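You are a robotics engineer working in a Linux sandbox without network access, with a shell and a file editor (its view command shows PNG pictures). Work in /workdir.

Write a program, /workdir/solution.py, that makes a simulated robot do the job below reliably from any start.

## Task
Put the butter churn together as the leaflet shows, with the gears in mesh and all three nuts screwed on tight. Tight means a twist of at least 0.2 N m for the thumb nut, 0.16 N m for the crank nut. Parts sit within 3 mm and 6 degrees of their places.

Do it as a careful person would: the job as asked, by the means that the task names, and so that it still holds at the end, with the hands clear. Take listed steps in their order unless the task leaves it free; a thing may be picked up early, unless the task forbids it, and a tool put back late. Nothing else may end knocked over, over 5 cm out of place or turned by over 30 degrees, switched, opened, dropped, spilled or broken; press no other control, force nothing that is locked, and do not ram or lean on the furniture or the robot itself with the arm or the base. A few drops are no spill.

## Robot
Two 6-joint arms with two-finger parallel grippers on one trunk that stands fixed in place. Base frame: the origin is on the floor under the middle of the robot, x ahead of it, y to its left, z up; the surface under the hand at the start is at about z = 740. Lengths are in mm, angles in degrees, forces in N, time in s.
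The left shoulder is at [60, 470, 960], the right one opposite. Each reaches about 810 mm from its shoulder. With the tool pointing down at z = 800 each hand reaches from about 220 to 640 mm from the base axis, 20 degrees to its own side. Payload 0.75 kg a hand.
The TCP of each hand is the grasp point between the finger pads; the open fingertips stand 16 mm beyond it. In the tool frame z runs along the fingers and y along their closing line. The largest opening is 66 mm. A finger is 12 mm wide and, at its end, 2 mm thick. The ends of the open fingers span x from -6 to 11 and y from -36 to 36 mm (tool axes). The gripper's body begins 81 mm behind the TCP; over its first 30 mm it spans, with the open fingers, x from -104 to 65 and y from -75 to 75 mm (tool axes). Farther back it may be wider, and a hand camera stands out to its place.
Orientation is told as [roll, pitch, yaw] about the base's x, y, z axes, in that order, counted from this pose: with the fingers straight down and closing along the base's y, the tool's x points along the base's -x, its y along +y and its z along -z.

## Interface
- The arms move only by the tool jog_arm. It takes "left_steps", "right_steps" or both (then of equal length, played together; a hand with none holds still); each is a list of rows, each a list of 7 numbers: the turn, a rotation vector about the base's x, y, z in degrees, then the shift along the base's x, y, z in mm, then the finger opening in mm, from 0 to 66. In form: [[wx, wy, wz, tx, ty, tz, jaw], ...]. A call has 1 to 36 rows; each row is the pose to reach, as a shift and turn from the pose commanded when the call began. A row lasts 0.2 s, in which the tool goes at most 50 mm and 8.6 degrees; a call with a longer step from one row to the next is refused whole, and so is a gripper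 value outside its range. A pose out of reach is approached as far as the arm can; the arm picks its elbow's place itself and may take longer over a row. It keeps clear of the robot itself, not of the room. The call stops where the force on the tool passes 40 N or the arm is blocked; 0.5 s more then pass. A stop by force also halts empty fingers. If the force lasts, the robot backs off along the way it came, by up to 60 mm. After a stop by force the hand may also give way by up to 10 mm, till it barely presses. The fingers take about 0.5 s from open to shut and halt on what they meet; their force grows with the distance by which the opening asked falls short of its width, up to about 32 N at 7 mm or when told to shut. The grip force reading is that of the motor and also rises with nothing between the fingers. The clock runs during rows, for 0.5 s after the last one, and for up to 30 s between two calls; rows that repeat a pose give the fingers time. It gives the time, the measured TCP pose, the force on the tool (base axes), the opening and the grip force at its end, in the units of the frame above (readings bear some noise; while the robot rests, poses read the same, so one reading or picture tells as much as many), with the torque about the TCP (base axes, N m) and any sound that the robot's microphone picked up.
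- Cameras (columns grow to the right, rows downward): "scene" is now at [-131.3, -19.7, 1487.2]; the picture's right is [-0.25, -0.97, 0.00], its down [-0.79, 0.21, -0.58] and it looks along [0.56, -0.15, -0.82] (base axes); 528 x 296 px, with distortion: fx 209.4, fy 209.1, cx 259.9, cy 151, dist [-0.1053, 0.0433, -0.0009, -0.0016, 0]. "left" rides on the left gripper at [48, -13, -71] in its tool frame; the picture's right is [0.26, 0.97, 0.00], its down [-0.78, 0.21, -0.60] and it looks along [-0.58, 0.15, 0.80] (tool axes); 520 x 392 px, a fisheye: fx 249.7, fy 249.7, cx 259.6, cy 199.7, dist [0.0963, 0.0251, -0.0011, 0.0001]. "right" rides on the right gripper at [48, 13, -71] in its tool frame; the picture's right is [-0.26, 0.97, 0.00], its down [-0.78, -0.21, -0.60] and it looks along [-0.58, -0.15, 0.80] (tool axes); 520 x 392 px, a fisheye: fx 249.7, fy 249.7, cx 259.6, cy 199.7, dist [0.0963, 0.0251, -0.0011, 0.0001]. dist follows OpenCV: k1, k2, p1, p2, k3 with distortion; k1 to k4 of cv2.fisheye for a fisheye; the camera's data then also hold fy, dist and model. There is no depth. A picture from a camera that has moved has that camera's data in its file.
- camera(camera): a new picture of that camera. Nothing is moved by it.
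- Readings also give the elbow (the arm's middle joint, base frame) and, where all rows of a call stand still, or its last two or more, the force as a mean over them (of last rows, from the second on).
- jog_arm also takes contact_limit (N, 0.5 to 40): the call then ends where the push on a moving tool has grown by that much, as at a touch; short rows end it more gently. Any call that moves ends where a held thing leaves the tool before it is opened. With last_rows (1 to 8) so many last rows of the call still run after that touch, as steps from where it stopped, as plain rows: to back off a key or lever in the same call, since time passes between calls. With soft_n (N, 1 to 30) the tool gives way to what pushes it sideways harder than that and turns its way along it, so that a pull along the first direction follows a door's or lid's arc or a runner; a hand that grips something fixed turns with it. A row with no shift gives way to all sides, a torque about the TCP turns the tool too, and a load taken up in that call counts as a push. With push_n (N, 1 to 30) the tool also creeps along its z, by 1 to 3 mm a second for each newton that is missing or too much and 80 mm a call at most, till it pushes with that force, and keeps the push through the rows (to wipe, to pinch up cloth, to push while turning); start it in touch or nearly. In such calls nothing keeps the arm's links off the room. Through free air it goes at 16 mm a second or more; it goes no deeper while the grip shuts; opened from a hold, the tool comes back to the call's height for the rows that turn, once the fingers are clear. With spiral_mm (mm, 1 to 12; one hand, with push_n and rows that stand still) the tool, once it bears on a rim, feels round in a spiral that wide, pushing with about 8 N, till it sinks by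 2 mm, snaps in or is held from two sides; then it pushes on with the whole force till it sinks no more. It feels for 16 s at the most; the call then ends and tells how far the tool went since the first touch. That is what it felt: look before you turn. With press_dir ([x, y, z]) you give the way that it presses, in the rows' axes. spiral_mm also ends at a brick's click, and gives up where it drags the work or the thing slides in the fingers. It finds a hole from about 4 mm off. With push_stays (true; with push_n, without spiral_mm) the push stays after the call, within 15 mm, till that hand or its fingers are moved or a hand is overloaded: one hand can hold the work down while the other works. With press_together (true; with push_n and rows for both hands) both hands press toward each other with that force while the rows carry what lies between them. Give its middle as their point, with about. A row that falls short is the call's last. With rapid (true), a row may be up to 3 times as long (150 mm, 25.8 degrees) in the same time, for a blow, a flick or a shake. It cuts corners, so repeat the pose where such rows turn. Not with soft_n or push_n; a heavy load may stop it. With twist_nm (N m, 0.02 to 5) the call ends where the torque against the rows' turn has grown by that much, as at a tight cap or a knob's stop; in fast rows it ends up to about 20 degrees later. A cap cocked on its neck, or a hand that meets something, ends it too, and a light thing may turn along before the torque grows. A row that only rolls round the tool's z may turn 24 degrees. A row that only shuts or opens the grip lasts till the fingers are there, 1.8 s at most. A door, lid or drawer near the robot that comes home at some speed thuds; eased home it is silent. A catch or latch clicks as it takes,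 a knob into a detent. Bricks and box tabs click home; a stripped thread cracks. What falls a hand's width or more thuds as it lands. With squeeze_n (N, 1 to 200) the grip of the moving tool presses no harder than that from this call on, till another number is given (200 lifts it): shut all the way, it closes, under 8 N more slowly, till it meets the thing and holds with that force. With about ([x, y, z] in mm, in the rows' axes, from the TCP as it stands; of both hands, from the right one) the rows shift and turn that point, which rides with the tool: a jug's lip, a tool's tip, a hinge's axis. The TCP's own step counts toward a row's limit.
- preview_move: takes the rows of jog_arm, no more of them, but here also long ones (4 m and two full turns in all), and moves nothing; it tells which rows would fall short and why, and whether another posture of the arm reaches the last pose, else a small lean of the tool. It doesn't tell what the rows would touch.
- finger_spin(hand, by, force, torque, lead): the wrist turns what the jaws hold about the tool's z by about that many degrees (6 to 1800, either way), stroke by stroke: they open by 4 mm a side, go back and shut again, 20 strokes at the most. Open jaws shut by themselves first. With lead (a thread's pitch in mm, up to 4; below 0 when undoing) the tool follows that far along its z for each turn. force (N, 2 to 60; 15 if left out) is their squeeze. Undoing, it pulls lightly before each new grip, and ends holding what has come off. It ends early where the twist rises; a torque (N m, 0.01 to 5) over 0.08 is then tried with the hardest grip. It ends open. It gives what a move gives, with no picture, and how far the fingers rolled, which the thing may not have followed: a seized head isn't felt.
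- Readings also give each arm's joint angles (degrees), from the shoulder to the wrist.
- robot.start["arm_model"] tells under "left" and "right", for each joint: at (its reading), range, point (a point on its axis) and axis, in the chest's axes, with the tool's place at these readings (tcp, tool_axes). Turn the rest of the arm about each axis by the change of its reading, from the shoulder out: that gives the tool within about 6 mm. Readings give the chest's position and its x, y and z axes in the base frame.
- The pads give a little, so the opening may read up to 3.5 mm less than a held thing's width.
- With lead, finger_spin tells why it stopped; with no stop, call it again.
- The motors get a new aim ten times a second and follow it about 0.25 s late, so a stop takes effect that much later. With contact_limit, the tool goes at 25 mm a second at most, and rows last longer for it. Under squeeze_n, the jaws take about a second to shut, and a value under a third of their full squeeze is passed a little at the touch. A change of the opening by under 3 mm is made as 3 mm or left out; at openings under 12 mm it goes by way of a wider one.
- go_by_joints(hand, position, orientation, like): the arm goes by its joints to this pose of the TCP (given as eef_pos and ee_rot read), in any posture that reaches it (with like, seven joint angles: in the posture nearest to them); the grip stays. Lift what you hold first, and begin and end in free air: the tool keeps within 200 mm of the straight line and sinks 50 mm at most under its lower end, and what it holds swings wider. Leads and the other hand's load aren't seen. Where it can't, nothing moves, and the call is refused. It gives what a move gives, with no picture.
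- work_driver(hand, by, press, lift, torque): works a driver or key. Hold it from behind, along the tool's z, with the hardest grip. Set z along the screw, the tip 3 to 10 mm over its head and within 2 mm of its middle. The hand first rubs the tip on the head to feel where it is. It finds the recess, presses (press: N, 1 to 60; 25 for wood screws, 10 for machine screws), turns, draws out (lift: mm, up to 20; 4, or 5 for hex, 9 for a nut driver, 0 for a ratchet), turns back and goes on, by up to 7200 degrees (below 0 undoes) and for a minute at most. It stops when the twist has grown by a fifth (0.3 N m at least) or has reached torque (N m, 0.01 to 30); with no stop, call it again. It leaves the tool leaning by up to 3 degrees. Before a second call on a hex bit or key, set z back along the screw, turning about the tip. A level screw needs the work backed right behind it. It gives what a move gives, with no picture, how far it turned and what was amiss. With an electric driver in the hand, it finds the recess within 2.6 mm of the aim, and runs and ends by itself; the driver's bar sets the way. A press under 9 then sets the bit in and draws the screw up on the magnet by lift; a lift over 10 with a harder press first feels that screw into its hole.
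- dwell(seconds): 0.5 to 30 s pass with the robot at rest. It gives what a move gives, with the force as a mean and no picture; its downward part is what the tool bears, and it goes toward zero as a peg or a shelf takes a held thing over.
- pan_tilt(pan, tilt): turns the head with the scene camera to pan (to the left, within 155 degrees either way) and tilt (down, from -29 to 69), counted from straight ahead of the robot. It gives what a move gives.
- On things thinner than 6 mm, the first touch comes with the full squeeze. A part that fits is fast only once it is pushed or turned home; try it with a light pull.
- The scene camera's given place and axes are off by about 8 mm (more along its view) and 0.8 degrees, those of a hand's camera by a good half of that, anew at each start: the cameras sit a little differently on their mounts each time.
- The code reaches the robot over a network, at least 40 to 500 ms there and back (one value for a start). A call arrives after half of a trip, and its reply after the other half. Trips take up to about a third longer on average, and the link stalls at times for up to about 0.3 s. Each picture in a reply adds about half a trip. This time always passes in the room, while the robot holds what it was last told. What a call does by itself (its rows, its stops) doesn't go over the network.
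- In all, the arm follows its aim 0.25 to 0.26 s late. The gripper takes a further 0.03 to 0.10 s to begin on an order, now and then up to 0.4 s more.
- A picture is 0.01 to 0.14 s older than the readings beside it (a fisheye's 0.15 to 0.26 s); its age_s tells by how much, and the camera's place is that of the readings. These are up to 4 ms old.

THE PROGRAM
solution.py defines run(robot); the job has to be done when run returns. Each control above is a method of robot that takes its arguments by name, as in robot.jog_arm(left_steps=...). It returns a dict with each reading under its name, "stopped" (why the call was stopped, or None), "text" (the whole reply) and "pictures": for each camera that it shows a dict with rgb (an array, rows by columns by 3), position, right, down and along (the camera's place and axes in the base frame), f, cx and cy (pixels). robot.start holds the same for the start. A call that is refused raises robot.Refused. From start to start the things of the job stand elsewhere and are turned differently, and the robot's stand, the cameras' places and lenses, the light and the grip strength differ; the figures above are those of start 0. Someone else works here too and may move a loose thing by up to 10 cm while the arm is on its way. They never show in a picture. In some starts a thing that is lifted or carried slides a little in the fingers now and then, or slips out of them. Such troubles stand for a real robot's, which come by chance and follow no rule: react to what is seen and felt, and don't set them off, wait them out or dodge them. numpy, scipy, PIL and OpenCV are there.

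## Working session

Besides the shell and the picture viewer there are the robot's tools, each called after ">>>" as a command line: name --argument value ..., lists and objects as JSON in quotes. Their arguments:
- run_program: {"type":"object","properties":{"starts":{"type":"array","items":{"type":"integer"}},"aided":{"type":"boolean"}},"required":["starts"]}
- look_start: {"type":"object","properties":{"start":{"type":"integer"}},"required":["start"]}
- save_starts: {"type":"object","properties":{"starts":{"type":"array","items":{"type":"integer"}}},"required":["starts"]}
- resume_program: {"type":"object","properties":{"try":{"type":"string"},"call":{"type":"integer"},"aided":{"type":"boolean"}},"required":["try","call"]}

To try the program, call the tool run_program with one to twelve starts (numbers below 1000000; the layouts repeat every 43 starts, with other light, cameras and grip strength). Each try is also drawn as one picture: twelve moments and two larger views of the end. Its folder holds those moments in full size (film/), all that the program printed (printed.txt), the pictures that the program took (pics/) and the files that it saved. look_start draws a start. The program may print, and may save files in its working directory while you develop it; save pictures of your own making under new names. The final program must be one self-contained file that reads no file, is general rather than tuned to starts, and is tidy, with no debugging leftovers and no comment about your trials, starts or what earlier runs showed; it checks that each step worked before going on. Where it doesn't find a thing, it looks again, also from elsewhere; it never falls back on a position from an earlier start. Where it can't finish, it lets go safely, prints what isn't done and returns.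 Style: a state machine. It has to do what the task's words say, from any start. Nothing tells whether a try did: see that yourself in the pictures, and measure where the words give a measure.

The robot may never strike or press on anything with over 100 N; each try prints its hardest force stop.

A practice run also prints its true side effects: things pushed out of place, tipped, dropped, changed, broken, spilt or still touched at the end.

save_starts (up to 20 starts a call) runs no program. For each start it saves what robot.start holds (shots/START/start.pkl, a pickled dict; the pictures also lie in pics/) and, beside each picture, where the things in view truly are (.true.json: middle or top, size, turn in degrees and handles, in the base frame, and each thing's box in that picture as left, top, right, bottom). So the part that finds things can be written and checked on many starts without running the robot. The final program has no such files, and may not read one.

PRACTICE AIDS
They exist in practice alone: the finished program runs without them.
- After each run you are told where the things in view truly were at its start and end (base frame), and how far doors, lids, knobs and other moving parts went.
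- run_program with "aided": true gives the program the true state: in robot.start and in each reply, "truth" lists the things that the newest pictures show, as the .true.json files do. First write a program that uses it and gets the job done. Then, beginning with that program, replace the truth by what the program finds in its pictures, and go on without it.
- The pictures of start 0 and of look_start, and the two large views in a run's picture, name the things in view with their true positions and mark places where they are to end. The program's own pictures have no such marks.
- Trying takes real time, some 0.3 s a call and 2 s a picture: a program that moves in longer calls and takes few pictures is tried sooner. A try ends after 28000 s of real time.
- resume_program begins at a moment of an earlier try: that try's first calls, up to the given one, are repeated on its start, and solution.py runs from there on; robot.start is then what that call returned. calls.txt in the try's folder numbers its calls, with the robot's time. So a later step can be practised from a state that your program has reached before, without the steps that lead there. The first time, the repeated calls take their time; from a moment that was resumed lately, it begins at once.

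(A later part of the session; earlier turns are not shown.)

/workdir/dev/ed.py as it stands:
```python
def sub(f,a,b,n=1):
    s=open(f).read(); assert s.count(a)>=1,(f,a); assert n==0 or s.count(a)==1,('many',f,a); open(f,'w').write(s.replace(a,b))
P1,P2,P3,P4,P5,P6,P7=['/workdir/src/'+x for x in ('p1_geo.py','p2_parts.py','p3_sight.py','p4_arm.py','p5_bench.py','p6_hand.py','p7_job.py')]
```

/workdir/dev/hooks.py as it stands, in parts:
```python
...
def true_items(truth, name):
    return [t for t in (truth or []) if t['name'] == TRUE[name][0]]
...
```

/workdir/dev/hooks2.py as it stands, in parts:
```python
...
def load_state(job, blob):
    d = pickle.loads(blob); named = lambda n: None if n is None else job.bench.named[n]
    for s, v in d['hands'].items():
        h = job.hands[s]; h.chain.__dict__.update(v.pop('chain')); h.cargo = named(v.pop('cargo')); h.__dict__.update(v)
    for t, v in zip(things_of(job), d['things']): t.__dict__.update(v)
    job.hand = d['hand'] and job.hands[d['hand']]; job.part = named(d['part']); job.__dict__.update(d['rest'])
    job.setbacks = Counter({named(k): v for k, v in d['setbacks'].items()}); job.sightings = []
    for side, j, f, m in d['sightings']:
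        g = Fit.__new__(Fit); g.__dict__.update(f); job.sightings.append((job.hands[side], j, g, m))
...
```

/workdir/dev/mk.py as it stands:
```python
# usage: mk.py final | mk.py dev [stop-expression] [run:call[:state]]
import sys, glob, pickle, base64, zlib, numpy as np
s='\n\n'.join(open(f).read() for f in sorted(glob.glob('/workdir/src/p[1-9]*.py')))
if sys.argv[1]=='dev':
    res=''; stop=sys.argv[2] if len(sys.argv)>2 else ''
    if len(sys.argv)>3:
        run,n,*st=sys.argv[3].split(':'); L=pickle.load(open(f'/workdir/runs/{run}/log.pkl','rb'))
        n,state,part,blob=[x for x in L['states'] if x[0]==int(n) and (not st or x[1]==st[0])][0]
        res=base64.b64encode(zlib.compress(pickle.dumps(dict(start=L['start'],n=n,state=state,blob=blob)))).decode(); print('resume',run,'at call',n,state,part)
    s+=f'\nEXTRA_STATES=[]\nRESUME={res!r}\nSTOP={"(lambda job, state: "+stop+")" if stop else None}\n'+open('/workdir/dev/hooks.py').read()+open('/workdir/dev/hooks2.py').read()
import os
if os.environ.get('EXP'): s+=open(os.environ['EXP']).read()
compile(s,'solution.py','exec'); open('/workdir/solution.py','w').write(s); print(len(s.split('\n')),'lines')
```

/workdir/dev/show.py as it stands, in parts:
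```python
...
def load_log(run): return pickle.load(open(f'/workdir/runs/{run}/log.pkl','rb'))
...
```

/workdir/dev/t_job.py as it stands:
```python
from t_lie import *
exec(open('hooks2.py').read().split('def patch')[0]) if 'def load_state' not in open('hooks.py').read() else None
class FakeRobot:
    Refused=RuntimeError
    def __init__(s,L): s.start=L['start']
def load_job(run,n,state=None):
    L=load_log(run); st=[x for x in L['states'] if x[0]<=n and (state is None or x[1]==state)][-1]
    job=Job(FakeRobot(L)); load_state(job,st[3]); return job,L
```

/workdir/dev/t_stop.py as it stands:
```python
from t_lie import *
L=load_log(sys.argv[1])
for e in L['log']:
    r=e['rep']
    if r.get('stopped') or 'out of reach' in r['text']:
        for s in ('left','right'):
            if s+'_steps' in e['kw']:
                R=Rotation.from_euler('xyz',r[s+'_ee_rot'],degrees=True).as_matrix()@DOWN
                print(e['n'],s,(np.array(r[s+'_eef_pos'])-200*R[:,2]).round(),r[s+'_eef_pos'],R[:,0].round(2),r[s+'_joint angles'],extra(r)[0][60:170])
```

```bash
cd /workdir/dev; python3 - <<'EOF'
from ed import *
sub('hooks2.py',"    job.setbacks = Counter({named(k)","    job.bench.middle = job.marks[0][1] if job.marks else 0.0; job.surveys = max(job.surveys, int(job.__dict__.pop('surveyed', 0)))\n    job.setbacks = Counter({named(k)")
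EOF
python3 mk.py dev "job.setbacks[job.part]>=5"; grep -B5 -A12 "is not where" ../runs/044_start26/out.txt | cut -c1-200; grep -B14 -A3 "slipped" ../runs/044_start25/out.txt ../runs/044_start27/out.txt -h | cut -c1-170 | grep -v "nut\* 0" 
```

```text
2324 lines
  grasp right first thumb nut at [ 462. -374.  746.] cost 0.1 lean 0 tip 4.5 open 44 world 0 j [-3. 46.  4.] room 21.7 stretch 414
  246 see first thumb nut 0.84/181/2.70 by [ 0.1  0.5 -0.1  0.  -0.  -0.9] err [ 9.5  1.7 -0.1]
  246 see first thumb nut 0.52/267/1.85 by [-0.2 -0.  -4.6  0.1 -0.  11.1] err [ 9.6  1.6 19.5]
  248 see first thumb nut 0.00/178/0.00 BAD by [-0.  0.  0.  0. -0.  0.] err [ 21.5 -79.3  -0.1]
  248 see first thumb nut 0.00/264/0.00 BAD by [-0.  0.  0. -0.  0. -0.] err [ 21.5 -79.3  14.9]
pick: the first thumb nut is not where it was
== 248 recover first thumb nut t=442.9 real=696
  249 slide  gap  F [-0.  1. -5.] []
  250 slide  gap  F [ 3.  1. -4.] []
== 250 aim first thumb nut t=446.8 real=697
  253 see frame 0.72/324/1.88 by [-0.1 -0.4  0.1  0.1 -0.1 -0.2] err [9.9 2.  0.1] -0.0
  253 see bridge 0.75/464/1.96 by [ 0.4  0.2  0.  -0.  -0.1  0.1] err [8.7 2.2 1.1] 0.2
  253 see stud end 0.90/49/2.30 by [ 0.  -0.1 -0.1 -0.   0.   0. ]
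== 253 find first thumb nut t=451.1 real=700
  255 see first thumb nut 0.05/184/0.00 BAD by [11.3 27.6  1.2  0.1 -0.1  0. ] err [ 34.3 -52.4   1. ]
  255 see first thumb nut 0.04/270/0.00 BAD by [-1.   2.4 -1.  -0.1 -0.  -0. ] err [ 35.5 -50.1  15.9]
  255 see second thumb nut 0.93/179/1.90 by [-1.2 -1.3  3.7 -0.  -0.4 -0.3] err [ 7.1 -0.3  3.7]
  255 see second thumb nut 0.63/268/1.35 by [-0.8  0.  -8.5  0.  -0.5  1.3] err [ 7.7 -0.3 23.4]
== 355 find second thumb nut t=613.8 real=821
  357 see second thumb nut 0.85/184/2.61 by [ 0.6 -0.1 -0.6 -0.   0.1 -0.4] err [-5.  -1.6 -0.6]
  357 see second thumb nut 0.51/270/1.87 by [-0.3  0.  -3.5  0.  -0.1 -0.1] err [-4.6 -1.6 18.4]
  357 see large gear 0.81/869/1.54 by [-1.5  3.3  0.4 -0.1  0.1  0.1] err [-6.1 -1.3  0.4] 0.4
  357 see crank nut 0.76/225/2.29 by [-1.9  2.3  2.5  0.1 -0.  -3.8] err [-6.2 -2.5  2.5]
  357 see crank nut 0.54/307/1.62 by [-0.3  0.8 -6.  -0.1 -0.   8.7] err [-5.9 -1.7 20.3]
== 357 pick second thumb nut t=618.4 real=823
  grasp right second thumb nut at [ 509. -361.  746.] cost 0.4 lean 0 tip 4.5 open 44 world 0 j [ 1. 49. 16.] room 5.8 stretch 462
  359 see second thumb nut 0.82/182/2.60 by [-0.2  0.4  0.4 -0.1 -0.1 -1.1] err [-5.2 -1.2  0.4]
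  359 see second thumb nut 0.53/268/1.79 by [-0.2 -0.  -5.  -0.  -0.1 -0.8] err [-5.  -1.2 19.9]
  361 see second thumb nut 0.77/180/2.52 by [ 0.4  0.7  0.5 -0.   0.1  0. ] err [-4.8 -0.6  0.9]
  361 see second thumb nut 0.53/264/1.75 by [-0.1 -0.  -6.1 -0.1  0.1 -3.1] err [-4.7 -0.6 21. ]
  366 clasp second thumb nut 26.2 (26.5) force 25.5
  367 !! stopped in row 5 (right hand): the held thing left the tool; the commanded pose is now the measured one ['stopped in row 5 (right hand): the held thing left the 
pick: the second thumb nut slipped out of the right hand
== 367 recover second thumb nut t=632.4 real=830
  368 slide  gap  F [ 0. -0. -4.] []
  372 slide  gap  F [-0.  0. -4.] []
--
  239 see second thumb nut 0.60/270/2.01 by [-0.9  0.1 -1.4 -0.  -0.  -0.1] err [ 6.8  1.2 16.3]
  239 see small gear 0.69/431/1.38 by [-0.7 -2.1 -0.5 -0.1 -0.  -0.8] err [ 5.  -1.1 -0.5] -30.9
  239 see small gear 0.41/458/0.90 by [ 0.6  0.4  1.3  0.  -0.  -3.4] err [ 4.5 -0.5 15.5] -5.2
  239 see crank nut 1.00/216/2.74 by [-1.  -0.4  2.1 -0.1 -0.1  0. ] err [5.7 0.8 2.1]
  239 see crank nut 0.60/295/1.75 by [-0.1 -0.1 -5.8  0.1 -0.   1.1] err [ 5.7  0.7 20.1]
== 239 pick first thumb nut t=424.2 real=667
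  grasp right first thumb nut at [ 576. -353.  746.] cost 1.1 lean 0 tip 4.5 open 36.5 world 0 j [-2. 63. -1.] room 1.8 stretch 529
  241 see first thumb nut 0.87/182/2.57 by [-0.5  1.1  0.4  0.  -0.2 -0.7] err [5.8 1.1 0.4]
  241 see first thumb nut 0.51/268/1.77 by [-0.3  0.  -5.1 -0.  -0.1  1.5] err [ 6.   1.1 20. ]
  243 see first thumb nut 0.83/178/2.52 by [ 0.1  0.2 -0.5 -0.1  0.1  0. ] err [ 5.9  1.3 -0.1]
  243 see first thumb nut 0.51/265/1.69 by [-0.2  0.1 -4.9  0.1 -0.   2.2] err [ 6.2  1.4 19.8]
  250 settle 6  [-0.1  0.1  0.3 -0.3 -0.1  0.3]
  252 clasp first thumb nut 26.5 (26.5) force 21.4
  253 !! stopped in row 7 (right hand): the held thing left the tool; the commanded pose is now the measured one ['stopped in row 7 (right hand): the held thing left the 
pick: the first thumb nut slipped out of the right hand
== 253 recover first thumb nut t=443.1 real=675
  254 slide  gap  F [ 0.  2. -4.] []
  258 slide  gap  F [ 3.  1. -4.] []
```

>>> run_program --starts '[63,64,65,66,67,68,69,70,71,72]' --aided true

```text
start 63: the program ran to its end; ended at 1498 s after 704 calls; force stops 0; side effects: none; picture: runs/046_start63/film.png
truly, at the start (base frame, mm): churn frame middle [523.0, 40.0, 814.0], turned -90.0 degrees; churn jar middle [591.0, 201.0, 796.0], turned -90.0 degrees; churn paddle middle [620.0, 479.0, 817.0], turned 42.0 degrees; churn lid middle [589.0, 334.0, 759.0], turned -90.0 degrees; churn bridge middle [578.0, -180.0, 768.0], turned -90.0 degrees; small gear middle [538.0, -112.0, 754.0], turned -90.0 degrees; large gear middle [456.0, -128.0, 760.0], turned -90.0 degrees; crank middle [433.0, -258.0, 763.0], turned -90.0 degrees; thumb nut middle [593.0, -308.0, 753.0], turned -90.0 degrees; thumb nut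 middle [491.0, -277.0, 753.0], turned -138.0 degrees; crank nut middle [491.0, -210.0, 755.0], turned -117.0 degrees; enamel tray middle [518.0, -210.0, 747.0], turned -90.0 degrees; enamel tray middle [589.0, 320.0, 750.0], turned -90.0 degrees
truly, at the end (base frame, mm): churn frame middle [288.0, -47.0, 814.0], turned -98.0 degrees; churn jar middle [289.0, -47.0, 802.0], turned -130.0 degrees; churn paddle middle [289.0, -47.0, 829.0], turned -22.0 degrees; churn lid middle [289.0, -47.0, 859.0], turned -137.0 degrees; churn bridge middle [279.0, -45.0, 895.0], turned -98.0 degrees; small gear middle [289.0, -47.0, 890.0], turned -112.0 degrees; large gear middle [247.0, -40.0, 895.0], turned -58.0 degrees; crank middle [249.0, -42.0, 919.0], turned -58.0 degrees; thumb nut middle [319.0, 13.0, 888.0], turned -124.0 degrees; thumb nut middle [301.0, -113.0, 888.0], turned 100.0 degrees; crank nut middle [246.0, -40.0, 919.0], turned -100.0 degrees; enamel tray middle [518.0, -210.0, 747.0], turned -90.0 degrees; enamel tray middle [589.0, 320.0, 750.0], turned -90.0 degrees; coffee jug middle [627.0, 700.0, 975.0], turned 0.0 degrees
truly, parts that move: radio tuning knob turns from 0 (shut) to 270 (open) degrees: 0 at the start, 0 to 0 on the way, 0 at the end; radio volume knob turns from 0 (shut) to 270 (open) degrees: 0 at the start, 0 to 0 on the way, 0 at the end
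The churn is put together. calls 704 cpu 206 MB 167

start 64: the program ran to its end; ended at 1185 s after 690 calls; force stops 0; side effects: none; picture: runs/046_start64/film.png
truly, at the start (base frame, mm): churn frame middle [523.0, -10.0, 814.0], turned -90.0 degrees; churn jar middle [591.0, 151.0, 796.0], turned -90.0 degrees; churn paddle middle [548.0, 407.0, 817.0], turned -178.0 degrees; churn lid middle [589.0, 284.0, 759.0], turned -90.0 degrees; churn bridge middle [578.0, -230.0, 768.0], turned -90.0 degrees; small gear middle [538.0, -162.0, 754.0], turned -90.0 degrees; large gear middle [456.0, -178.0, 760.0], turned -90.0 degrees; crank middle [283.0, -376.0, 757.0], turned 98.0 degrees; thumb nut middle [604.0, -375.0, 753.0], turned 168.0 degrees; thumb nut middle [454.0, -309.0, 753.0], turned -150.0 degrees; crank nut middle [467.0, -260.0, 755.0], turned 77.0 degrees; tablet dish middle [490.0, 845.0, 910.0], turned 180.0 degrees; coffee jug middle [627.0, 650.0, 975.0], turned 0.0 degrees; enamel tray middle [518.0, -260.0, 747.0], turned -90.0 degrees; right buffet top drawer middle [575.0, 850.0, 776.0], slid to 0.0 (shut 0.0, open 290.0); radio volume knob middle [749.0, 638.0, 956.0], turned to 0.0 degrees (shut 0.0, open 270.0)
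truly, at the end (base frame, mm): churn frame middle [293.0, -46.0, 814.0], turned -95.0 degrees; churn jar middle [293.0, -47.0, 802.0], turned -134.0 degrees; churn paddle middle [293.0, -47.0, 829.0], turned 117.0 degrees; churn lid middle [293.0, -47.0, 859.0], turned -143.0 degrees; churn bridge middle [283.0, -46.0, 895.0], turned -95.0 degrees; small gear middle [293.0, -47.0, 890.0], turned 31.0 degrees; large gear middle [251.0, -43.0, 895.0], turned -87.0 degrees; crank middle [251.0, -40.0, 919.0], turned 93.0 degrees; thumb nut middle [320.0, 16.0, 888.0], turned -137.0 degrees; thumb nut middle [309.0, -112.0, 888.0], turned 101.0 degrees; crank nut middle [251.0, -43.0, 919.0], turned 51.0 degrees; enamel tray middle [518.0, -260.0, 747.0], turned -90.0 degrees; coffee jug middle [627.0, 650.0, 975.0], turned 0.0 degrees; enamel tray middle [589.0, 270.0, 750.0], turned -90.0 degrees
truly, parts that move: right buffet top drawer slides from 0 (shut) to 290 (open) mm: 0 at the start, 0 to 0 on the way, 0 at the end; radio volume knob turns from 0 (shut) to 270 (open) degrees: 0 at the start, 0 to 0 on the way, 0 at the end; radio tuning knob turns from 0 (shut) to 270 (open) degrees: 0 at the start, 0 to 0 on the way, 0 at the end
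pick: the first thumb nut is not where it was
The churn is put together. calls 690 cpu 201 MB 157

start 65: the program ran to its end; ended at 1142 s after 685 calls; force stops 0; side effects: none; picture: runs/046_start65/film.png
truly, at the start (base frame, mm): churn frame middle [532.0, -14.0, 814.0], turned -94.0 degrees; churn jar middle [591.0, 151.0, 796.0], turned -90.0 degrees; churn paddle middle [548.0, 413.0, 817.0], turned 43.0 degrees; churn lid middle [589.0, 284.0, 759.0], turned -90.0 degrees; churn bridge middle [578.0, -230.0, 768.0], turned -90.0 degrees; small gear middle [538.0, -162.0, 754.0], turned -90.0 degrees; large gear middle [456.0, -178.0, 760.0], turned -90.0 degrees; crank middle [314.0, -293.0, 757.0], turned 87.0 degrees; thumb nut middle [484.0, -246.0, 753.0], turned -177.0 degrees; thumb nut middle [528.0, -358.0, 753.0], turned -90.0 degrees; crank nut middle [483.0, -304.0, 755.0], turned 0.0 degrees; enamel tray middle [518.0, -260.0, 747.0], turned -90.0 degrees; enamel tray middle [589.0, 270.0, 750.0], turned -90.0 degrees; butter churn leaflet middle [748.0, -10.0, 873.0], turned -90.0 degrees
truly, at the end (base frame, mm): churn frame middle [290.0, -44.0, 814.0], turned -95.0 degrees; churn jar middle [291.0, -44.0, 802.0], turned -130.0 degrees; churn paddle middle [290.0, -44.0, 829.0], turned -19.0 degrees; churn lid middle [291.0, -44.0, 859.0], turned -138.0 degrees; churn bridge middle [281.0, -43.0, 895.0], turned -95.0 degrees; small gear middle [291.0, -44.0, 890.0], turned -109.0 degrees; large gear middle [248.0, -40.0, 895.0], turned -55.0 degrees; crank middle [247.0, -37.0, 919.0], turned 125.0 degrees; thumb nut middle [307.0, -110.0, 888.0], turned 60.0 degrees; thumb nut middle [317.0, 18.0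, 888.0], turned 180.0 degrees; crank nut middle [248.0, -40.0, 919.0], turned 8.0 degrees; enamel tray middle [518.0, -260.0, 747.0], turned -90.0 degrees; coffee jug middle [627.0, 650.0, 975.0], turned 0.0 degrees; enamel tray middle [589.0, 270.0, 750.0], turned -90.0 degrees
truly, parts that move: radio tuning knob turns from 0 (shut) to 270 (open) degrees: 0 at the start, 0 to 0 on the way, 0 at the end; radio volume knob turns from 0 (shut) to 270 (open) degrees: 0 at the start, 0 to 0 on the way, 0 at the end
pick: the bridge slipped out of the right hand
The churn is put together. calls 685 cpu 212 MB 160

start 66: the program ran to its end; ended at 1297 s after 717 calls; force stops 0; side effects: none; picture: runs/046_start66/film.png
truly, at the start (base frame, mm): churn frame middle [520.0, 85.0, 814.0], turned -87.0 degrees; churn jar middle [591.0, 251.0, 796.0], turned -90.0 degrees; churn paddle middle [604.0, 533.0, 817.0], turned 110.0 degrees; churn lid middle [589.0, 384.0, 759.0], turned -90.0 degrees; churn bridge middle [578.0, -130.0, 768.0], turned -90.0 degrees; small gear middle [538.0, -62.0, 754.0], turned -90.0 degrees; large gear middle [456.0, -78.0, 760.0], turned -90.0 degrees; crank middle [322.0, -176.0, 757.0], turned 80.0 degrees; thumb nut middle [605.0, -310.0, 747.0], turned 139.0 degrees; thumb nut middle [477.0, -269.0, 753.0], turned 88.0 degrees; crank nut middle [498.0, -180.0, 755.0], turned -90.0 degrees; coffee jug middle [627.0, 750.0, 975.0], turned 0.0 degrees; tablet dish middle [490.0, 945.0, 910.0], turned 180.0 degrees; enamel tray middle [518.0, -160.0, 747.0], turned -90.0 degrees; radio volume knob middle [749.0, 738.0, 956.0], turned to 0.0 degrees (shut 0.0, open 270.0); radio tuning knob middle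 [749.0, 691.0, 956.0], turned to 0.0 degrees (shut 0.0, open 270.0)
truly, at the end (base frame, mm): churn frame middle [289.0, -46.0, 814.0], turned -99.0 degrees; churn jar middle [290.0, -47.0, 802.0], turned -132.0 degrees; churn paddle middle [290.0, -46.0, 829.0], turned 35.0 degrees; churn lid middle [290.0, -46.0, 859.0], turned -104.0 degrees; churn bridge middle [280.0, -44.0, 895.0], turned -99.0 degrees; small gear middle [290.0, -46.0, 890.0], turned -144.0 degrees; large gear middle [248.0, -39.0, 895.0], turned -95.0 degrees; crank middle [248.0, -36.0, 919.0], turned 85.0 degrees; thumb nut middle [321.0, 14.0, 888.0], turned -94.0 degrees; thumb nut middle [302.0, -112.0, 888.0], turned -93.0 degrees; crank nut middle [248.0, -39.0, 919.0], turned -19.0 degrees; enamel tray middle [587.0, 370.0, 750.0], turned -90.0 degrees; enamel tray middle [518.0, -160.0, 747.0], turned -90.0 degrees
truly, parts that move: radio volume knob turns from 0 (shut) to 270 (open) degrees: 0 at the start, 0 to 0 on the way, 0 at the end; radio tuning knob turns from 0 (shut) to 270 (open) degrees: 0 at the start, 0 to 0 on the way, 0 at the end
pick: the lid slipped out of the left hand
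The churn is put together. calls 717 cpu 208 MB 156

start 67: the program ran to its end; ended at 1153 s after 655 calls; force stops 0; side effects: none; picture: runs/046_start67/film.png
truly, at the start (base frame, mm): churn frame middle [523.0, -60.0, 814.0], turned -90.0 degrees; churn jar middle [591.0, 101.0, 796.0], turned -90.0 degrees; churn paddle middle [547.0, 361.0, 817.0], turned -116.0 degrees; churn lid middle [589.0, 234.0, 759.0], turned -90.0 degrees; churn bridge middle [578.0, -280.0, 768.0], turned -90.0 degrees; small gear middle [538.0, -212.0, 754.0], turned -90.0 degrees; large gear middle [456.0, -228.0, 760.0], turned -90.0 degrees; crank middle [311.0, -323.0, 757.0], turned 38.0 degrees; thumb nut middle [618.0, -388.0, 753.0], turned 177.0 degrees; thumb nut middle [478.0, -392.0, 753.0], turned -162.0 degrees; crank nut middle [564.0, -384.0, 755.0], turned 5.0 degrees; tablet dish middle [490.0, 795.0, 910.0], turned 180.0 degrees; coffee jug middle [627.0, 600.0, 975.0], turned 0.0 degrees; right buffet top drawer middle [575.0, 800.0, 776.0], slid to 0.0 (shut 0.0, open 290.0); enamel tray middle [518.0, -310.0, 747.0], turned -90.0 degrees; radio volume knob middle [749.0, 588.0, 956.0], turned to 0.0 degrees (shut 0.0, open 270.0)
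truly, at the end (base frame, mm): churn frame middle [291.0, -55.0, 814.0], turned -89.0 degrees; churn jar middle [292.0, -56.0, 802.0], turned -86.0 degrees; churn paddle middle [292.0, -55.0, 829.0], turned -172.0 degrees; churn lid middle [292.0, -56.0, 859.0], turned -143.0 degrees; churn bridge middle [281.0, -55.0, 895.0], turned -89.0 degrees; large gear middle [249.0, -55.0, 895.0], turned -68.0 degrees; crank middle [252.0, -54.0, 919.0], turned 22.0 degrees; thumb nut middle [312.0, 10.0, 888.0], turned 164.0 degrees; thumb nut middle [314.0, -118.0, 888.0], turned 95.0 degrees; crank nut middle [249.0, -56.0, 919.0], turned 56.0 degrees; enamel tray middle [518.0, -311.0, 747.0], turned -90.0 degrees; coffee jug middle [627.0, 600.0, 975.0], turned 0.0 degrees; enamel tray middle [589.0, 220.0, 750.0], turned -90.0 degrees
truly, parts that move: right buffet top drawer slides from 0 (shut) to 290 (open) mm: 0 at the start, 0 to 0 on the way, 0 at the end; radio volume knob turns from 0 (shut) to 270 (open) degrees: 0 at the start, 0 to 0 on the way, 0 at the end; radio tuning knob turns from 0 (shut) to 270 (open) degrees: 0 at the start, 0 to 0 on the way, 0 at the end
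pick: the large gear is not where it was
The churn is put together. calls 655 cpu 194 MB 154

start 68: the program ran to its end; ended at 1092 s after 671 calls; force stops 0; side effects: none; picture: runs/046_start68/film.png
truly, at the start (base frame, mm): churn frame middle [523.0, -10.0, 814.0], turned -90.0 degrees; churn jar middle [591.0, 151.0, 796.0], turned -90.0 degrees; churn paddle middle [555.0, 395.0, 817.0], turned -98.0 degrees; churn lid middle [589.0, 284.0, 759.0], turned -90.0 degrees; churn bridge middle [578.0, -230.0, 768.0], turned -90.0 degrees; small gear middle [538.0, -162.0, 754.0], turned -90.0 degrees; large gear middle [456.0, -178.0, 760.0], turned -90.0 degrees; crank middle [352.0, -266.0, 757.0], turned -66.0 degrees; thumb nut middle [593.0, -358.0, 753.0], turned -90.0 degrees; thumb nut middle [514.0, -359.0, 753.0], turned -6.0 degrees; crank nut middle [485.0, -246.0, 755.0], turned -151.0 degrees; enamel tray middle [518.0, -260.0, 747.0], turned -90.0 degrees
truly, at the end (base frame, mm): churn frame middle [293.0, -43.0, 814.0], turned -95.0 degrees; churn jar middle [293.0, -44.0, 802.0], turned -134.0 degrees; churn paddle middle [294.0, -44.0, 829.0], turned -150.0 degrees; churn lid middle [294.0, -44.0, 859.0], turned -142.0 degrees; churn bridge middle [283.0, -43.0, 895.0], turned -95.0 degrees; small gear middle [294.0, -44.0, 890.0], turned -150.0 degrees; large gear middle [251.0, -39.0, 895.0], turned -85.0 degrees; crank middle [251.0, -42.0, 919.0], turned -85.0 degrees; thumb nut middle [320.0, 19.0, 888.0], turned -111.0 degrees; thumb nut middle [309.0, -109.0, 888.0], turned -131.0 degrees; crank nut middle [251.0, -40.0, 919.0], turned -167.0 degrees; enamel tray middle [518.0, -260.0, 747.0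], turned -90.0 degrees; enamel tray middle [589.0, 270.0, 750.0], turned -90.0 degrees; coffee jug middle [627.0, 650.0, 975.0], turned 0.0 degrees
truly, parts that move: radio tuning knob turns from 0 (shut) to 270 (open) degrees: 0 at the start, 0 to 0 on the way, 0 at the end; radio volume knob turns from 0 (shut) to 270 (open) degrees: 0 at the start, 0 to 0 on the way, 0 at the end
The churn is put together. calls 671 cpu 186 MB 151

start 69: the program ran to its end; ended at 1321 s after 668 calls; force stops 0; side effects: none; picture: runs/046_start69/film.png
truly, at the start (base frame, mm): churn frame middle [522.0, -66.0, 814.0], turned -93.0 degrees; churn jar middle [591.0, 101.0, 796.0], turned -90.0 degrees; churn paddle middle [589.0, 348.0, 817.0], turned -90.0 degrees; churn lid middle [589.0, 234.0, 759.0], turned -90.0 degrees; churn bridge middle [578.0, -280.0, 768.0], turned -90.0 degrees; small gear middle [538.0, -212.0, 754.0], turned -90.0 degrees; large gear middle [456.0, -228.0, 760.0], turned -90.0 degrees; crank middle [296.0, -317.0, 757.0], turned -82.0 degrees; thumb nut middle [618.0, -384.0, 753.0], turned 100.0 degrees; thumb nut middle [453.0, -375.0, 753.0], turned -28.0 degrees; crank nut middle [498.0, -330.0, 755.0], turned -90.0 degrees; enamel tray middle [518.0, -310.0, 747.0], turned -90.0 degrees
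truly, at the end (base frame, mm): churn frame middle [285.0, -58.0, 814.0], turned -93.0 degrees; churn jar middle [287.0, -58.0, 802.0], turned -109.0 degrees; churn paddle middle [286.0, -58.0, 829.0], turned -151.0 degrees; churn lid middle [287.0, -58.0, 859.0], turned -136.0 degrees; churn bridge middle [275.0, -57.0, 895.0], turned -94.0 degrees; small gear middle [286.0, -58.0, 890.0], turned -151.0 degrees; large gear middle [243.0, -55.0, 895.0], turned -71.0 degrees; crank middle [244.0, -58.0, 919.0], turned -71.0 degrees; thumb nut middle [311.0, 5.0, 888.0], turned 63.0 degrees; thumb nut middle [303.0, -123.0, 888.0], turned -140.0 degrees; crank nut middle [243.0, -55.0, 919.0], turned -85.0 degrees; enamel tray middle [518.0, -310.0, 747.0], turned -90.0 degrees; coffee jug middle [627.0, 600.0, 975.0], turned 0.0 degrees; enamel tray middle [589.0, 220.0, 750.0], turned -90.0 degrees
truly, parts that move: radio tuning knob turns from 0 (shut) to 270 (open) degrees: 0 at the start, 0 to 0 on the way, 0 at the end; radio volume knob turns from 0 (shut) to 270 (open) degrees: 0 at the start, 0 to 0 on the way, 0 at the end
pick: the small gear slipped out of the right hand
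The churn is put together. calls 668 cpu 192 MB 154

start 70: the program ran to its end; ended at 1299 s after 723 calls; force stops 0; side effects: none; picture: runs/046_start70/film.png
truly, at the start (base frame, mm): churn frame middle [523.0, -10.0, 814.0], turned -90.0 degrees; churn jar middle [591.0, 151.0, 796.0], turned -90.0 degrees; churn paddle middle [549.0, 390.0, 817.0], turned -77.0 degrees; churn lid middle [589.0, 284.0, 759.0], turned -90.0 degrees; churn bridge middle [570.0, -218.0, 768.0], turned -78.0 degrees; small gear middle [517.0, -160.0, 754.0], turned -78.0 degrees; large gear middle [440.0, -193.0, 760.0], turned -78.0 degrees; crank middle [247.0, -266.0, 757.0], turned -72.0 degrees; thumb nut middle [612.0, -341.0, 753.0], turned -78.0 degrees; thumb nut middle [570.0, -353.0, 753.0], turned -75.0 degrees; crank nut middle [504.0, -374.0, 755.0], turned -55.0 degrees; enamel tray middle [518.0, -260.0, 747.0], turned -78.0 degrees
truly, at the end (base frame, mm): churn frame middle [285.0, -46.0, 814.0], turned -96.0 degrees; churn jar middle [285.0, -47.0, 802.0], turned -128.0 degrees; churn paddle middle [285.0, -47.0, 829.0], turned -134.0 degrees; churn lid middle [286.0, -47.0, 859.0], turned -133.0 degrees; churn bridge middle [276.0, -45.0, 895.0], turned -96.0 degrees; small gear middle [286.0, -47.0, 890.0], turned -134.0 degrees; large gear middle [244.0, -42.0, 895.0], turned -70.0 degrees; crank middle [241.0, -43.0, 919.0], turned -160.0 degrees; thumb nut middle [314.0, 15.0, 888.0], turned 163.0 degrees; thumb nut middle [301.0, -112.0, 888.0], turned 172.0 degrees; crank nut middle [243.0, -42.0, 919.0], turned 43.0 degrees; enamel tray middle [518.0, -260.0, 747.0], turned -78.0 degrees; coffee jug middle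 [627.0, 650.0, 975.0], turned 0.0 degrees; enamel tray middle [589.0, 270.0, 750.0], turned -90.0 degrees
truly, parts that move: radio tuning knob turns from 0 (shut) to 270 (open) degrees: 0 at the start, 0 to 0 on the way, 0 at the end; radio volume knob turns from 0 (shut) to 270 (open) degrees: 0 at the start, 0 to 0 on the way, 0 at the end
pick: the right arm was stopped: out of reach
The churn is put together. calls 723 cpu 225 MB 167

start 71: the program ran to its end; ended at 1128 s after 684 calls; force stops 0; side effects: none; picture: runs/046_start71/film.png
truly, at the start (base frame, mm): churn frame middle [523.0, -60.0, 814.0], turned -90.0 degrees; churn jar middle [591.0, 101.0, 796.0], turned -90.0 degrees; churn paddle middle [589.0, 348.0, 817.0], turned -90.0 degrees; churn lid middle [589.0, 234.0, 759.0], turned -90.0 degrees; churn bridge middle [578.0, -280.0, 768.0], turned -90.0 degrees; small gear middle [538.0, -212.0, 754.0], turned -90.0 degrees; large gear middle [456.0, -228.0, 760.0], turned -90.0 degrees; crank middle [433.0, -358.0, 763.0], turned -90.0 degrees; thumb nut middle [593.0, -408.0, 753.0], turned -90.0 degrees; thumb nut middle [504.0, -329.0, 753.0], turned -68.0 degrees; crank nut middle [478.0, -380.0, 755.0], turned 4.0 degrees; enamel tray middle [518.0, -310.0, 747.0], turned -90.0 degrees; enamel tray middle [589.0, 220.0, 750.0], turned -90.0 degrees; butter churn leaflet middle [748.0, -60.0, 873.0], turned -90.0 degrees
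truly, at the end (base frame, mm): churn frame middle [293.0, -54.0, 814.0], turned -89.0 degrees; churn jar middle [294.0, -54.0, 802.0], turned -112.0 degrees; churn paddle middle [294.0, -55.0, 829.0], turned -146.0 degrees; churn lid middle [295.0, -54.0, 859.0], turned -136.0 degrees; churn bridge middle [284.0, -54.0, 895.0], turned -90.0 degrees; small gear middle [295.0, -55.0, 890.0], turned 34.0 degrees; large gear middle [252.0, -55.0, 895.0], turned -79.0 degrees; crank middle [253.0, -57.0, 919.0], turned -79.0 degrees; thumb nut middle [315.0, 10.0, 888.0], turned -168.0 degrees; thumb nut middle [316.0, -118.0, 888.0], turned 179.0 degrees; crank nut middle [251.0, -54.0, 919.0], turned -2.0 degrees; enamel tray middle [518.0, -310.0, 747.0], turned -90.0 degrees; coffee jug middle [627.0, 600.0, 975.0], turned 0.0 degrees; enamel tray middle [588.0, 220.0, 750.0], turned -90.0 degrees
truly, parts that move: radio tuning knob turns from 0 (shut) to 270 (open) degrees: 0 at the start, 0 to 0 on the way, 0 at the end; radio volume knob turns from 0 (shut) to 270 (open) degrees: 0 at the start, 0 to 0 on the way, 0 at the end
The churn is put together. calls 684 cpu 199 MB 168

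start 72: the program ran to its end; ended at 1170 s after 711 calls; force stops 0; side effects: none; picture: runs/046_start72/film.png
truly, at the start (base frame, mm): churn frame middle [523.0, -60.0, 814.0], turned -90.0 degrees; churn jar middle [591.0, 101.0, 796.0], turned -90.0 degrees; churn paddle middle [598.0, 382.0, 817.0], turned -177.0 degrees; churn lid middle [589.0, 234.0, 759.0], turned -90.0 degrees; churn bridge middle [578.0, -280.0, 768.0], turned -90.0 degrees; small gear middle [538.0, -212.0, 754.0], turned -90.0 degrees; large gear middle [456.0, -228.0, 760.0], turned -90.0 degrees; crank middle [288.0, -336.0, 757.0], turned 88.0 degrees; thumb nut middle [501.0, -291.0, 753.0], turned -176.0 degrees; thumb nut middle [528.0, -408.0, 753.0], turned -90.0 degrees; crank nut middle [482.0, -333.0, 755.0], turned 11.0 degrees; enamel tray middle [518.0, -310.0, 747.0], turned -90.0 degrees; enamel tray middle [589.0, 220.0, 750.0], turned -90.0 degrees; butter churn leaflet middle [751.0, -64.0, 873.0], turned -90.0 degrees
truly, at the end (base frame, mm): churn frame middle [297.0, -58.0, 814.0], turned -93.0 degrees; churn jar middle [297.0, -59.0, 802.0], turned -104.0 degrees; churn paddle middle [297.0, -58.0, 829.0], turned 122.0 degrees; churn lid middle [297.0, -58.0, 859.0], turned -141.0 degrees; churn bridge middle [287.0, -57.0, 895.0], turned -93.0 degrees; small gear middle [297.0, -58.0, 890.0], turned 33.0 degrees; large gear middle [254.0, -55.0, 895.0], turned -85.0 degrees; crank middle [254.0, -52.0, 919.0], turned 95.0 degrees; thumb nut middle [316.0, -123.0, 888.0], turned 71.0 degrees; thumb nut middle [322.0, 5.0, 888.0], turned -112.0 degrees; crank nut middle [254.0, -55.0, 919.0], turned -12.0 degrees; enamel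 tray middle [518.0, -310.0, 747.0], turned -90.0 degrees; coffee jug middle [627.0, 600.0, 975.0], turned 0.0 degrees; enamel tray middle [589.0, 220.0, 750.0], turned -90.0 degrees
truly, parts that move: radio tuning knob turns from 0 (shut) to 270 (open) degrees: 0 at the start, 0 to 0 on the way, 0 at the end; radio volume knob turns from 0 (shut) to 270 (open) degrees: 0 at the start, 0 to 0 on the way, 0 at the end
put_on: the second thumb nut slipped out of the right hand
The churn is put together. calls 711 cpu 202 MB 157
```

```bash
cd /workdir/dev; python3 sm.py 046; python3 - <<'EOF'
from t_job import *
L=load_log('046_start67')
for s in L['shots'][-14:]:
    t=true_items(s['truth'],'small gear')
    if t: print(s['n'],t[0]['centre'],t[0]['yaw'],t[0]['tilt'])
EOF
grep -B10 -A8 "was stopped" ../runs/046_start70/out.txt | cut -c1-260 | grep -v "nut 0"; grep -h "grasp .* frame" ../runs/046_start*/out.txt | cut -c8-120
```

```text
63 33.1 [locate4] [survey28] [locate105] jar:1p pd:1p lid br:4pF12 n1 w.37 n2 w.32 sg lg:2p cr cn w.27 <704 The churn is put together.>
64 29.4 [locate4] [survey28] [locate82] jar pd:1p lid:3p br <249 pick: the first thumb nut is not where it was> n1:1p w.31 n2F17 w.32 sg lg cr:3p cn w.27 <690 The churn is put together.>
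65 27.4 [locate4] [survey28] [locate79] jar pd:1p lid:1p <216 pick: the bridge slipped out of the right hand> br n1 w.34 n2:1p w.33 sgF12 lg cr cn w.28 <685 The churn is put together.>
66 24.5 [locate4] [survey28] [set_as62] [locate106] jar pd:1p <208 pick: the lid slipped out of the left hand> lid br:1p n1 w.33 n2F16 w.30 sg lg:1p cr cn w.28 <717 The churn is put together.>
67 33.2 [locate4] [survey28] [locate80] jar pd:1p lid:1pF14 br n1 w.32 n2 w.32 sg <491 pick: the large gear is not where it was> lg cr cn w.28 <655 The churn is put together.>
68 32.9 [locate4] [survey28] [locate83] jar pd lid br n1 [set_as262] n1 w.30 n2:1p w.34 sg lg cr cn w.29 <671 The churn is put together.>
69 31.1 [locate4] [survey28] [locate85] jar pd lid:1pF13 br:1p n1 w.32 n2 w.34 <462 pick: the small gear slipped out of the right hand> sg lg cr cn w.27 <668 The churn is put together.>
70 23.8 [locate4] [survey28] [locate101] jar pd:1p lid br n1 w.29 n2F12 w.33 sg lg <573 pick: the right arm was stopped: out of reach> cr cn w.27 <723 The churn is put together.>
71 32.1 [locate4] [survey28] [locate102] jarF12 pd:1p lid br n1 w.30 n2:1pF12 w.32 sg lg cr cn w.28 <684 The churn is put together.>
72 27.2 [locate4] [survey28] [locate82] jar pd:2p lid:1pF13 br n1 w.36 n2:0p <363 put_on: the second thumb nut slipped out of the right hand> n2 w.33 sg lg cr cn [set_as577] cn [set_as600] cn:1p w.27 <711 The churn is put together.>
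550 [292.0, -56.0, 890.0] -82.0 1
553 [292.0, -56.0, 890.0] -82.0 1
559 [292.0, -56.0, 890.0] -82.0 1
561 [292.0, -56.0, 890.0] -82.0 1
563 [292.0, -56.0, 890.0] -82.0 1
565 [292.0, -56.0, 890.0] -82.0 1
567 [292.0, -56.0, 890.0] -82.0 1
573 [292.0, -56.0, 890.0] -82.0 1
576 [292.0, -56.0, 890.0] -82.0 1
578 [292.0, -56.0, 890.0] -82.0 1
581 [292.0, -56.0, 890.0] -82.0 1
583 [291.0, -56.0, 890.0] -83.0 1
585 [291.0, -56.0, 890.0] -83.0 1
654 [291.0, -56.0, 890.0] -83.0 1
== 569 aim crank t=1022.8 real=1439
  571 see frame 0.83/202/2.06 by [-0.9 -0.   1.2 -0.1  0.1  0. ] err [6.9 0.6 1.2] 0.2
  571 see frame 0.83/203/2.06 by [-0.9 -0.   1.1 -0.1  0.1  0. ] err [7.  0.6 1.1] 0.2
  571 see large gear 0.70/826/1.62 by [ 0.3 -0.1  1.3  0.1 -0.2  0.1] err [6.8 1.1 2.2] -0.1
== 571 find crank t=1025.8 real=1442
  573 see crank 0.75/357/1.59 by [-0.8 -0.3 -1.   0.2 -0.   0.4] err [ 6.7  0.6 -1. ] 0.5
== 573 pick crank t=1030.5 real=1445
  grasp right crank at [ 253. -263.  740.] cost 1.2 lean 0 tip 0.7 open 46 world 0 j [ -2.  28. -32.] room 29.0 stretch 286
  575 see crank 0.68/351/1.56 by [-0.8 -0.   0.8  0.3 -0.3  0. ] err [6.4 1.4 0.8] 0.5
  577 see crank 0.59/354/1.41 by [-0.5 -0.4  0.3  0.  -0.3 -0.4] err [5.9 1.7 1.2] 0.0
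pick: the right arm was stopped: out of reach
== 579 recover crank t=1039.5 real=1451
  580 slide  gap  F [ 0.  1. -3.] []
  581 slide  gap  F [-0. -2. -5.] []
== 581 aim crank t=1043.1 real=1452
  585 see frame 0.87/222/2.16 by [-0.1 -0.8  0.7  0.   0.2  0.3] err [7.1 0.4 0.7] 0.5
  585 see large gear 0.69/839/1.61 by [ 0.1  0.7  1.9  0.1 -0.3 -0.5] err [6.9 0.9 2.5] -0.2
== 585 find crank t=1049.1 real=1458
  587 see crank 0.73/361/1.57 by [ 1.4  0.7 -1.5  0.2  0.   0.3] err [ 6.9  0.6 -0.4] 0.3
 left frame at [526.  44. 740.] cost 0.1 lean 26 tip 88 open 46 world 26 j [ 5. 42. -5.] room 7.5 stretch 524
 right frame at [526.  44. 742.] cost 0.1 lean 26 tip 88 open 46 world 26 j [-5. 54.  8.] room 30.0 stretch 578
 left frame at [522. -10. 740.] cost 0.1 lean 26 tip 88 open 46 world 26 j [-2. 46.  4.] room 8.6 stretch 553
 right frame at [522. -10. 742.] cost 0.0 lean 26 tip 88 open 46 world 26 j [-2. 43.  1.] room 30.0 stretch 541
 left frame at [531. -15. 740.] cost 0.0 lean 26 tip 88 open 46 world 26 j [-1. 50.  2.] room 6.5 stretch 568
 right frame at [531. -15. 741.] cost 0.1 lean 26 tip 88 open 46 world 26 j [-4. 42.  3.] room 30.0 stretch 540
 left frame at [521.  92. 740.] cost 0.1 lean 26 tip 88 open 46 world 26 j [ 1. 35.  5.] room 13.4 stretch 488
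 right frame at [519.  91. 742.] cost 1.0 lean 35 tip 88 open 46 world 35 j [-7. 45.  6.] room 30.0 stretch 581
 left frame at [525. -65. 740.] cost 0.8 lean 32 tip 88 open 46 world 32 j [-3. 47. 10.] room 6.0 stretch 573
 right frame at [524. -65. 741.] cost 0.1 lean 26 tip 88 open 46 world 26 j [ 2. 38. -6.] room 30.0 stretch 508
 left frame at [521. -13. 740.] cost 0.1 lean 26 tip 88 open 46 world 26 j [-8. 45.  3.] room 8.7 stretch 554
 right frame at [521. -12. 741.] cost 0.0 lean 26 tip 88 open 46 world 26 j [ 2. 43. -0.] room 30.0 stretch 539
 left frame at [530. -65. 740.] cost 0.6 lean 32 tip 88 open 46 world 32 j [ 1. 50.  3.] room 9.4 stretch 580
 right frame at [529. -65. 741.] cost 0.1 lean 26 tip 88 open 46 world 26 j [ 1. 41. -4.] room 30.0 stretch 510
 left frame at [531.  -9. 740.] cost 0.0 lean 26 tip 88 open 46 world 26 j [ 0. 49. -1.] room 8.7 stretch 560
 right frame at [530. -10. 741.] cost 0.1 lean 26 tip 88 open 46 world 26 j [-1. 47. -3.] room 30.0 stretch 547
 left frame at [521. -68. 740.] cost 0.8 lean 32 tip 88 open 46 world 32 j [-5. 46.  8.] room 5.9 stretch 573
 right frame at [520. -67. 741.] cost 0.1 lean 26 tip 88 open 46 world 26 j [ 2. 36. -5.] room 30.0 stretch 504
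 left frame at [520. -61. 740.] cost 0.4 lean 29 tip 88 open 46 world 29 j [-3. 48.  7.] room 7.3 stretch 576
 right frame at [520. -61. 742.] cost 0.1 lean 26 tip 88 open 46 world 26 j [ 3. 38. -6.] room 30.0 stretch 509
```

```bash
cd /workdir/dev; python3 t_stop.py 046_start70 | cut -c1-400; awk '/^== 5[67][0-9] (pick|put_on)/{p=1} p{print} /^== 6[1-9][0-9] put_on/{exit}' ../runs/046_start72/out.txt | cut -c1-200 | grep -v "^  [0-9]* see crank nut 0.[56]" | head -50; echo; awk '/^== 2[45][0-9] pick/{p=1} p{print} /^== 2[6-9][0-9] aim/{exit}' ../runs/046_start68/out.txt | cut -c1-200 | head -20
```

```text
579 right [ 250. -253.  960.] [248.6, -262.2, 760.3] [-0.16 -0.99  0.05] [48.7, 18.3, 0.0, 134.3, -2.7, 29.8, -30.0] ow 1 (row 1: the arm would meet the robot's body; short by 4.0 mm and 1.0 degrees)
== 564 pick crank nut t=932.4 real=1384
  grasp right crank nut at [ 429. -404.  746.] cost 0.0 lean 0 tip 7.5 open 40 world 0 j [-1. 38.  1.] room 9.0 stretch 375
  566 see crank nut 0.90/221/2.71 by [-0.5 -0.1  2.6  0.   0.  -0.1] err [-3.   0.5  2.6]
  568 see crank nut 0.90/222/2.66 by [ 0.4 -0.  -0.3  0.   0.2  0. ] err [-2.6  0.5  2.3]
  573 settle 4  [-0.   0.3  0.5 -0.  -0.1 -0.2]
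  575 clasp crank nut 24.6 (24.7) force 26.9
  577 see crank nut* 0.96/135/2.57 by [ 0.6  0.1 -0.   0.2  1.1  0. ] err [-3.3  0.5  2.2]
  577 see crank nut* 0.98/132/3.10 by [  3.2   0.4   1.4  -0.6 -22.8  -0.6] err [-0.7  1.   3.7]
  577 see crank nut* 0.96/136/2.57 by [0.6 0.1 6.9 0.1 1.1 0. ] err [-3.3  0.5  2.2]
== 577 put_on crank nut t=947.4 real=1396
  seat None held [  2.6  -0.  -21.8  -2.  -22.6  -6.8]
== 577 set_aside crank nut t=947.4 real=1396
  spot (440.0,-380.0,746.0 yaw 0.0 tilt 0.0) tool lean 23 joints [11. 42. 89.  4. 71.  2.] 0s
  579 see crank nut* 0.98/131/3.27 by [-0.   0.  -0.  -0.1 -0.  -0. ] err [-3.2  0.4  8.3] tilt 22
  581 dip [ 0.   0.  -9.9] gap  F [-9. -3. 18.] []
  582 dip [ 0.   0.  -8.4] gap  F [-2. -1. 19.] []
== 585 aim crank nut t=959.9 real=1406
  588 see frame 0.84/229/2.23 by [ 0.2 -0.   0.2  0.1  0.  -0.1] err [-3.   1.2  0.2] -0.5
  588 see large gear 0.71/569/1.63 by [ 0.  -0.2  1.1  0.1  0.2  0.3] err [-4.4  1.5  1.1] -0.4
== 588 find crank nut t=965.6 real=1410
  590 see crank nut 0.81/222/2.65 by [-5.7 -0.2  2.4 -0.  -0.1  0.1] err [-3.3 -0.4  2.4]
== 590 pick crank nut t=970.3 real=1413
  grasp right crank nut at [ 440. -379.  746.] cost 0.0 lean 0 tip 7.5 open 40 world 0 j [-1. 40.  1.] room 21.0 stretch 391
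  592 see crank nut 0.93/220/2.79 by [ 0.5  0.1  2.6  0.   0.1 -1.8] err [-2.8 -0.3  2.6]
  594 see crank nut 0.92/222/2.70 by [-0.2  0.1 -0.1  0.   0.4  0. ] err [-2.9 -0.1  2.5]
  598 clasp crank nut 24.6 (24.7) force 26.8
  600 see crank nut* 0.99/134/2.65 by [ 0.4  0.1 -0.2 -0.1  1.2  0. ] err [-3.  -0.4  2.7]
  600 see crank nut* 0.98/134/3.09 by [  3.    0.7   1.2   2.1 -22.1  -1.5] err [-0.4  0.2  4.1]
  600 see crank nut* 0.99/134/2.65 by [ 0.4  0.1  6.8 -0.1  1.2  0. ] err [-3.  -0.4  2.7]
== 600 put_on crank nut t=982.3 real=1423
  seat None held [  2.1   0.1 -21.9  -0.  -22.3 -14.3]
== 600 set_aside crank nut t=982.3 real=1423
  spot (440.0,-380.0,746.0 yaw 0.0 tilt 0.0) tool lean 22 joints [13. 42. 89.  1. 71. -2.] 0s
  602 see crank nut* 0.97/128/3.27 by [ 0.  -0.  -0.2 -0.1 -0.1  0. ] err [-3.   0.8  7.4] tilt 21
  604 dip [ 0.   0.  -9.8] gap  F [-0.  1. 18.] []
  605 dip [ 0.  0. -8.] gap  F [-4. -0. 19.] []
== 608 aim crank nut t=994.9 real=1433
  611 see frame 0.85/233/2.23 by [ 0.7 -0.6  0.1 -0.   0.  -0. ] err [-2.9  0.8  0.1] -0.5
  611 see large gear 0.73/566/1.67 by [-0.1 -0.   1.   0.1  0.1 -0.1] err [-4.3  1.3  0.9] -0.5
== 611 find crank nut t=1000.3 real=1438
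  613 see crank nut 0.78/223/2.62 by [-7.1  0.1  1.6  0.  -0.1  0.1] err [-3.   0.7  1.6]
== 613 pick crank nut t=1005.0 real=1441
  grasp right crank nut at [ 434. -379.  746.] cost 0.0 lean 0 tip 7.5 open 40 world 0 j [-1. 39.  1.] room 15.9 stretch 385
  615 see crank nut 0.95/220/2.79 by [-0.1 -0.2  2.4  0.   0.   0.4] err [-3.1  0.5  2.4]
  617 see crank nut 0.88/221/2.67 by [ 0.2 -0.   0.2  0.1  0.2 -0. ] err [-2.9  0.5  2.5]
  621 clasp crank nut 24.9 (24.7) force 27.1
  623 see crank nut* 0.96/137/2.69 by [ 0.5  0.1 -0.4 -0.4  1.4  0. ] err [-3.6 -0.4  2.4]
  623 see crank nut* 0.96/137/2.69 by [ 0.5  0.1 -0.5 -0.5  1.4 -0. ] err [-3.6 -0.4  2.3]
  623 see crank nut* 0.96/137/2.69 by [ 0.6  0.1  6.5 -0.4  1.4 -0. ] err [-3.6 -0.4  2.3]
== 623 put_on crank nut t=1017.0 real=1451

== 251 pick first thumb nut t=417.9 real=873
  grasp right first thumb nut at [ 509. -361.  746.] cost 0.5 lean 0 tip 4.5 open 44 world 0 j [  1.  49. -29.] room 5.9 stretch 462
  253 see first thumb nut 0.90/181/2.72 by [ 0.5  0.3 -0.8 -0.  -0.1 -0.1] err [-4.7 -1.1 -0.8]
  253 see first thumb nut 0.55/267/1.89 by [-0.1 -0.  -4.2 -0.  -0.1  0.1] err [-4.7 -1.1 19.1]
  255 see first thumb nut 0.84/179/2.39 by [ 0.2  0.4  0.9  0.1  0.1 -0. ] err [-4.7 -0.6  0.2]
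  255 see first thumb nut 0.55/264/1.61 by [-0.1  0.  -5.4 -0.1  0.1  0.3] err [-4.6 -0.7 20.3]
  260 clasp first thumb nut 26.8 (26.5) force 33.0
  262 see first thumb nut* 0.69/120/1.91 by [ 1.5  0.6 -0.8  1.2 -3.8 -0. ] err [-3.4 -0.3 -0.7]
  262 see first thumb nut* 0.70/120/1.93 by [ 1.6  0.7 -0.9  1.5 -4.1 -0. ] err [-3.4 -0.3 -0.8]
  262 see first thumb nut* 0.71/119/1.95 by [ 1.6  0.7  6.1  1.5 -4.1 -0. ] err [-3.3 -0.2 -0.8]
== 262 put_on first thumb nut t=432.5 real=887
  seat None held [  2.3  -0.2 -20.1   0.1  -4.6 -28.6]
== 262 set_aside first thumb nut t=432.5 real=887
  spot (480.0,-340.0,746.0 yaw 0.0 tilt 0.0) tool lean 5 joints [ 17.  38.  93.   1.  53. -11.] 1s
  264 see first thumb nut* 0.62/119/1.66 by [-0.2 -0.   0.4 -0.  -0.1  0. ] err [-4.6 -0.7  1.7] tilt 4
  264 see first thumb nut* 0.63/119/1.67 by [-0.3 -0.   0.5 -0.  -0.1  0. ] err [-4.6 -0.7  1.8] tilt 4
  264 see first thumb nut* 0.62/120/1.66 by [-0.1  0.1  7.1  0.  -0.   0. ] err [-4.5 -0.6  1.4] tilt 4
  266 dip [  0.   0. -12.] gap  F [-7. -2.  6.] []
  267 dip [ 0.   0.  -3.4] gap  F [-5. -2. 10.] []
== 270 aim first thumb nut t=445.5 real=896
```

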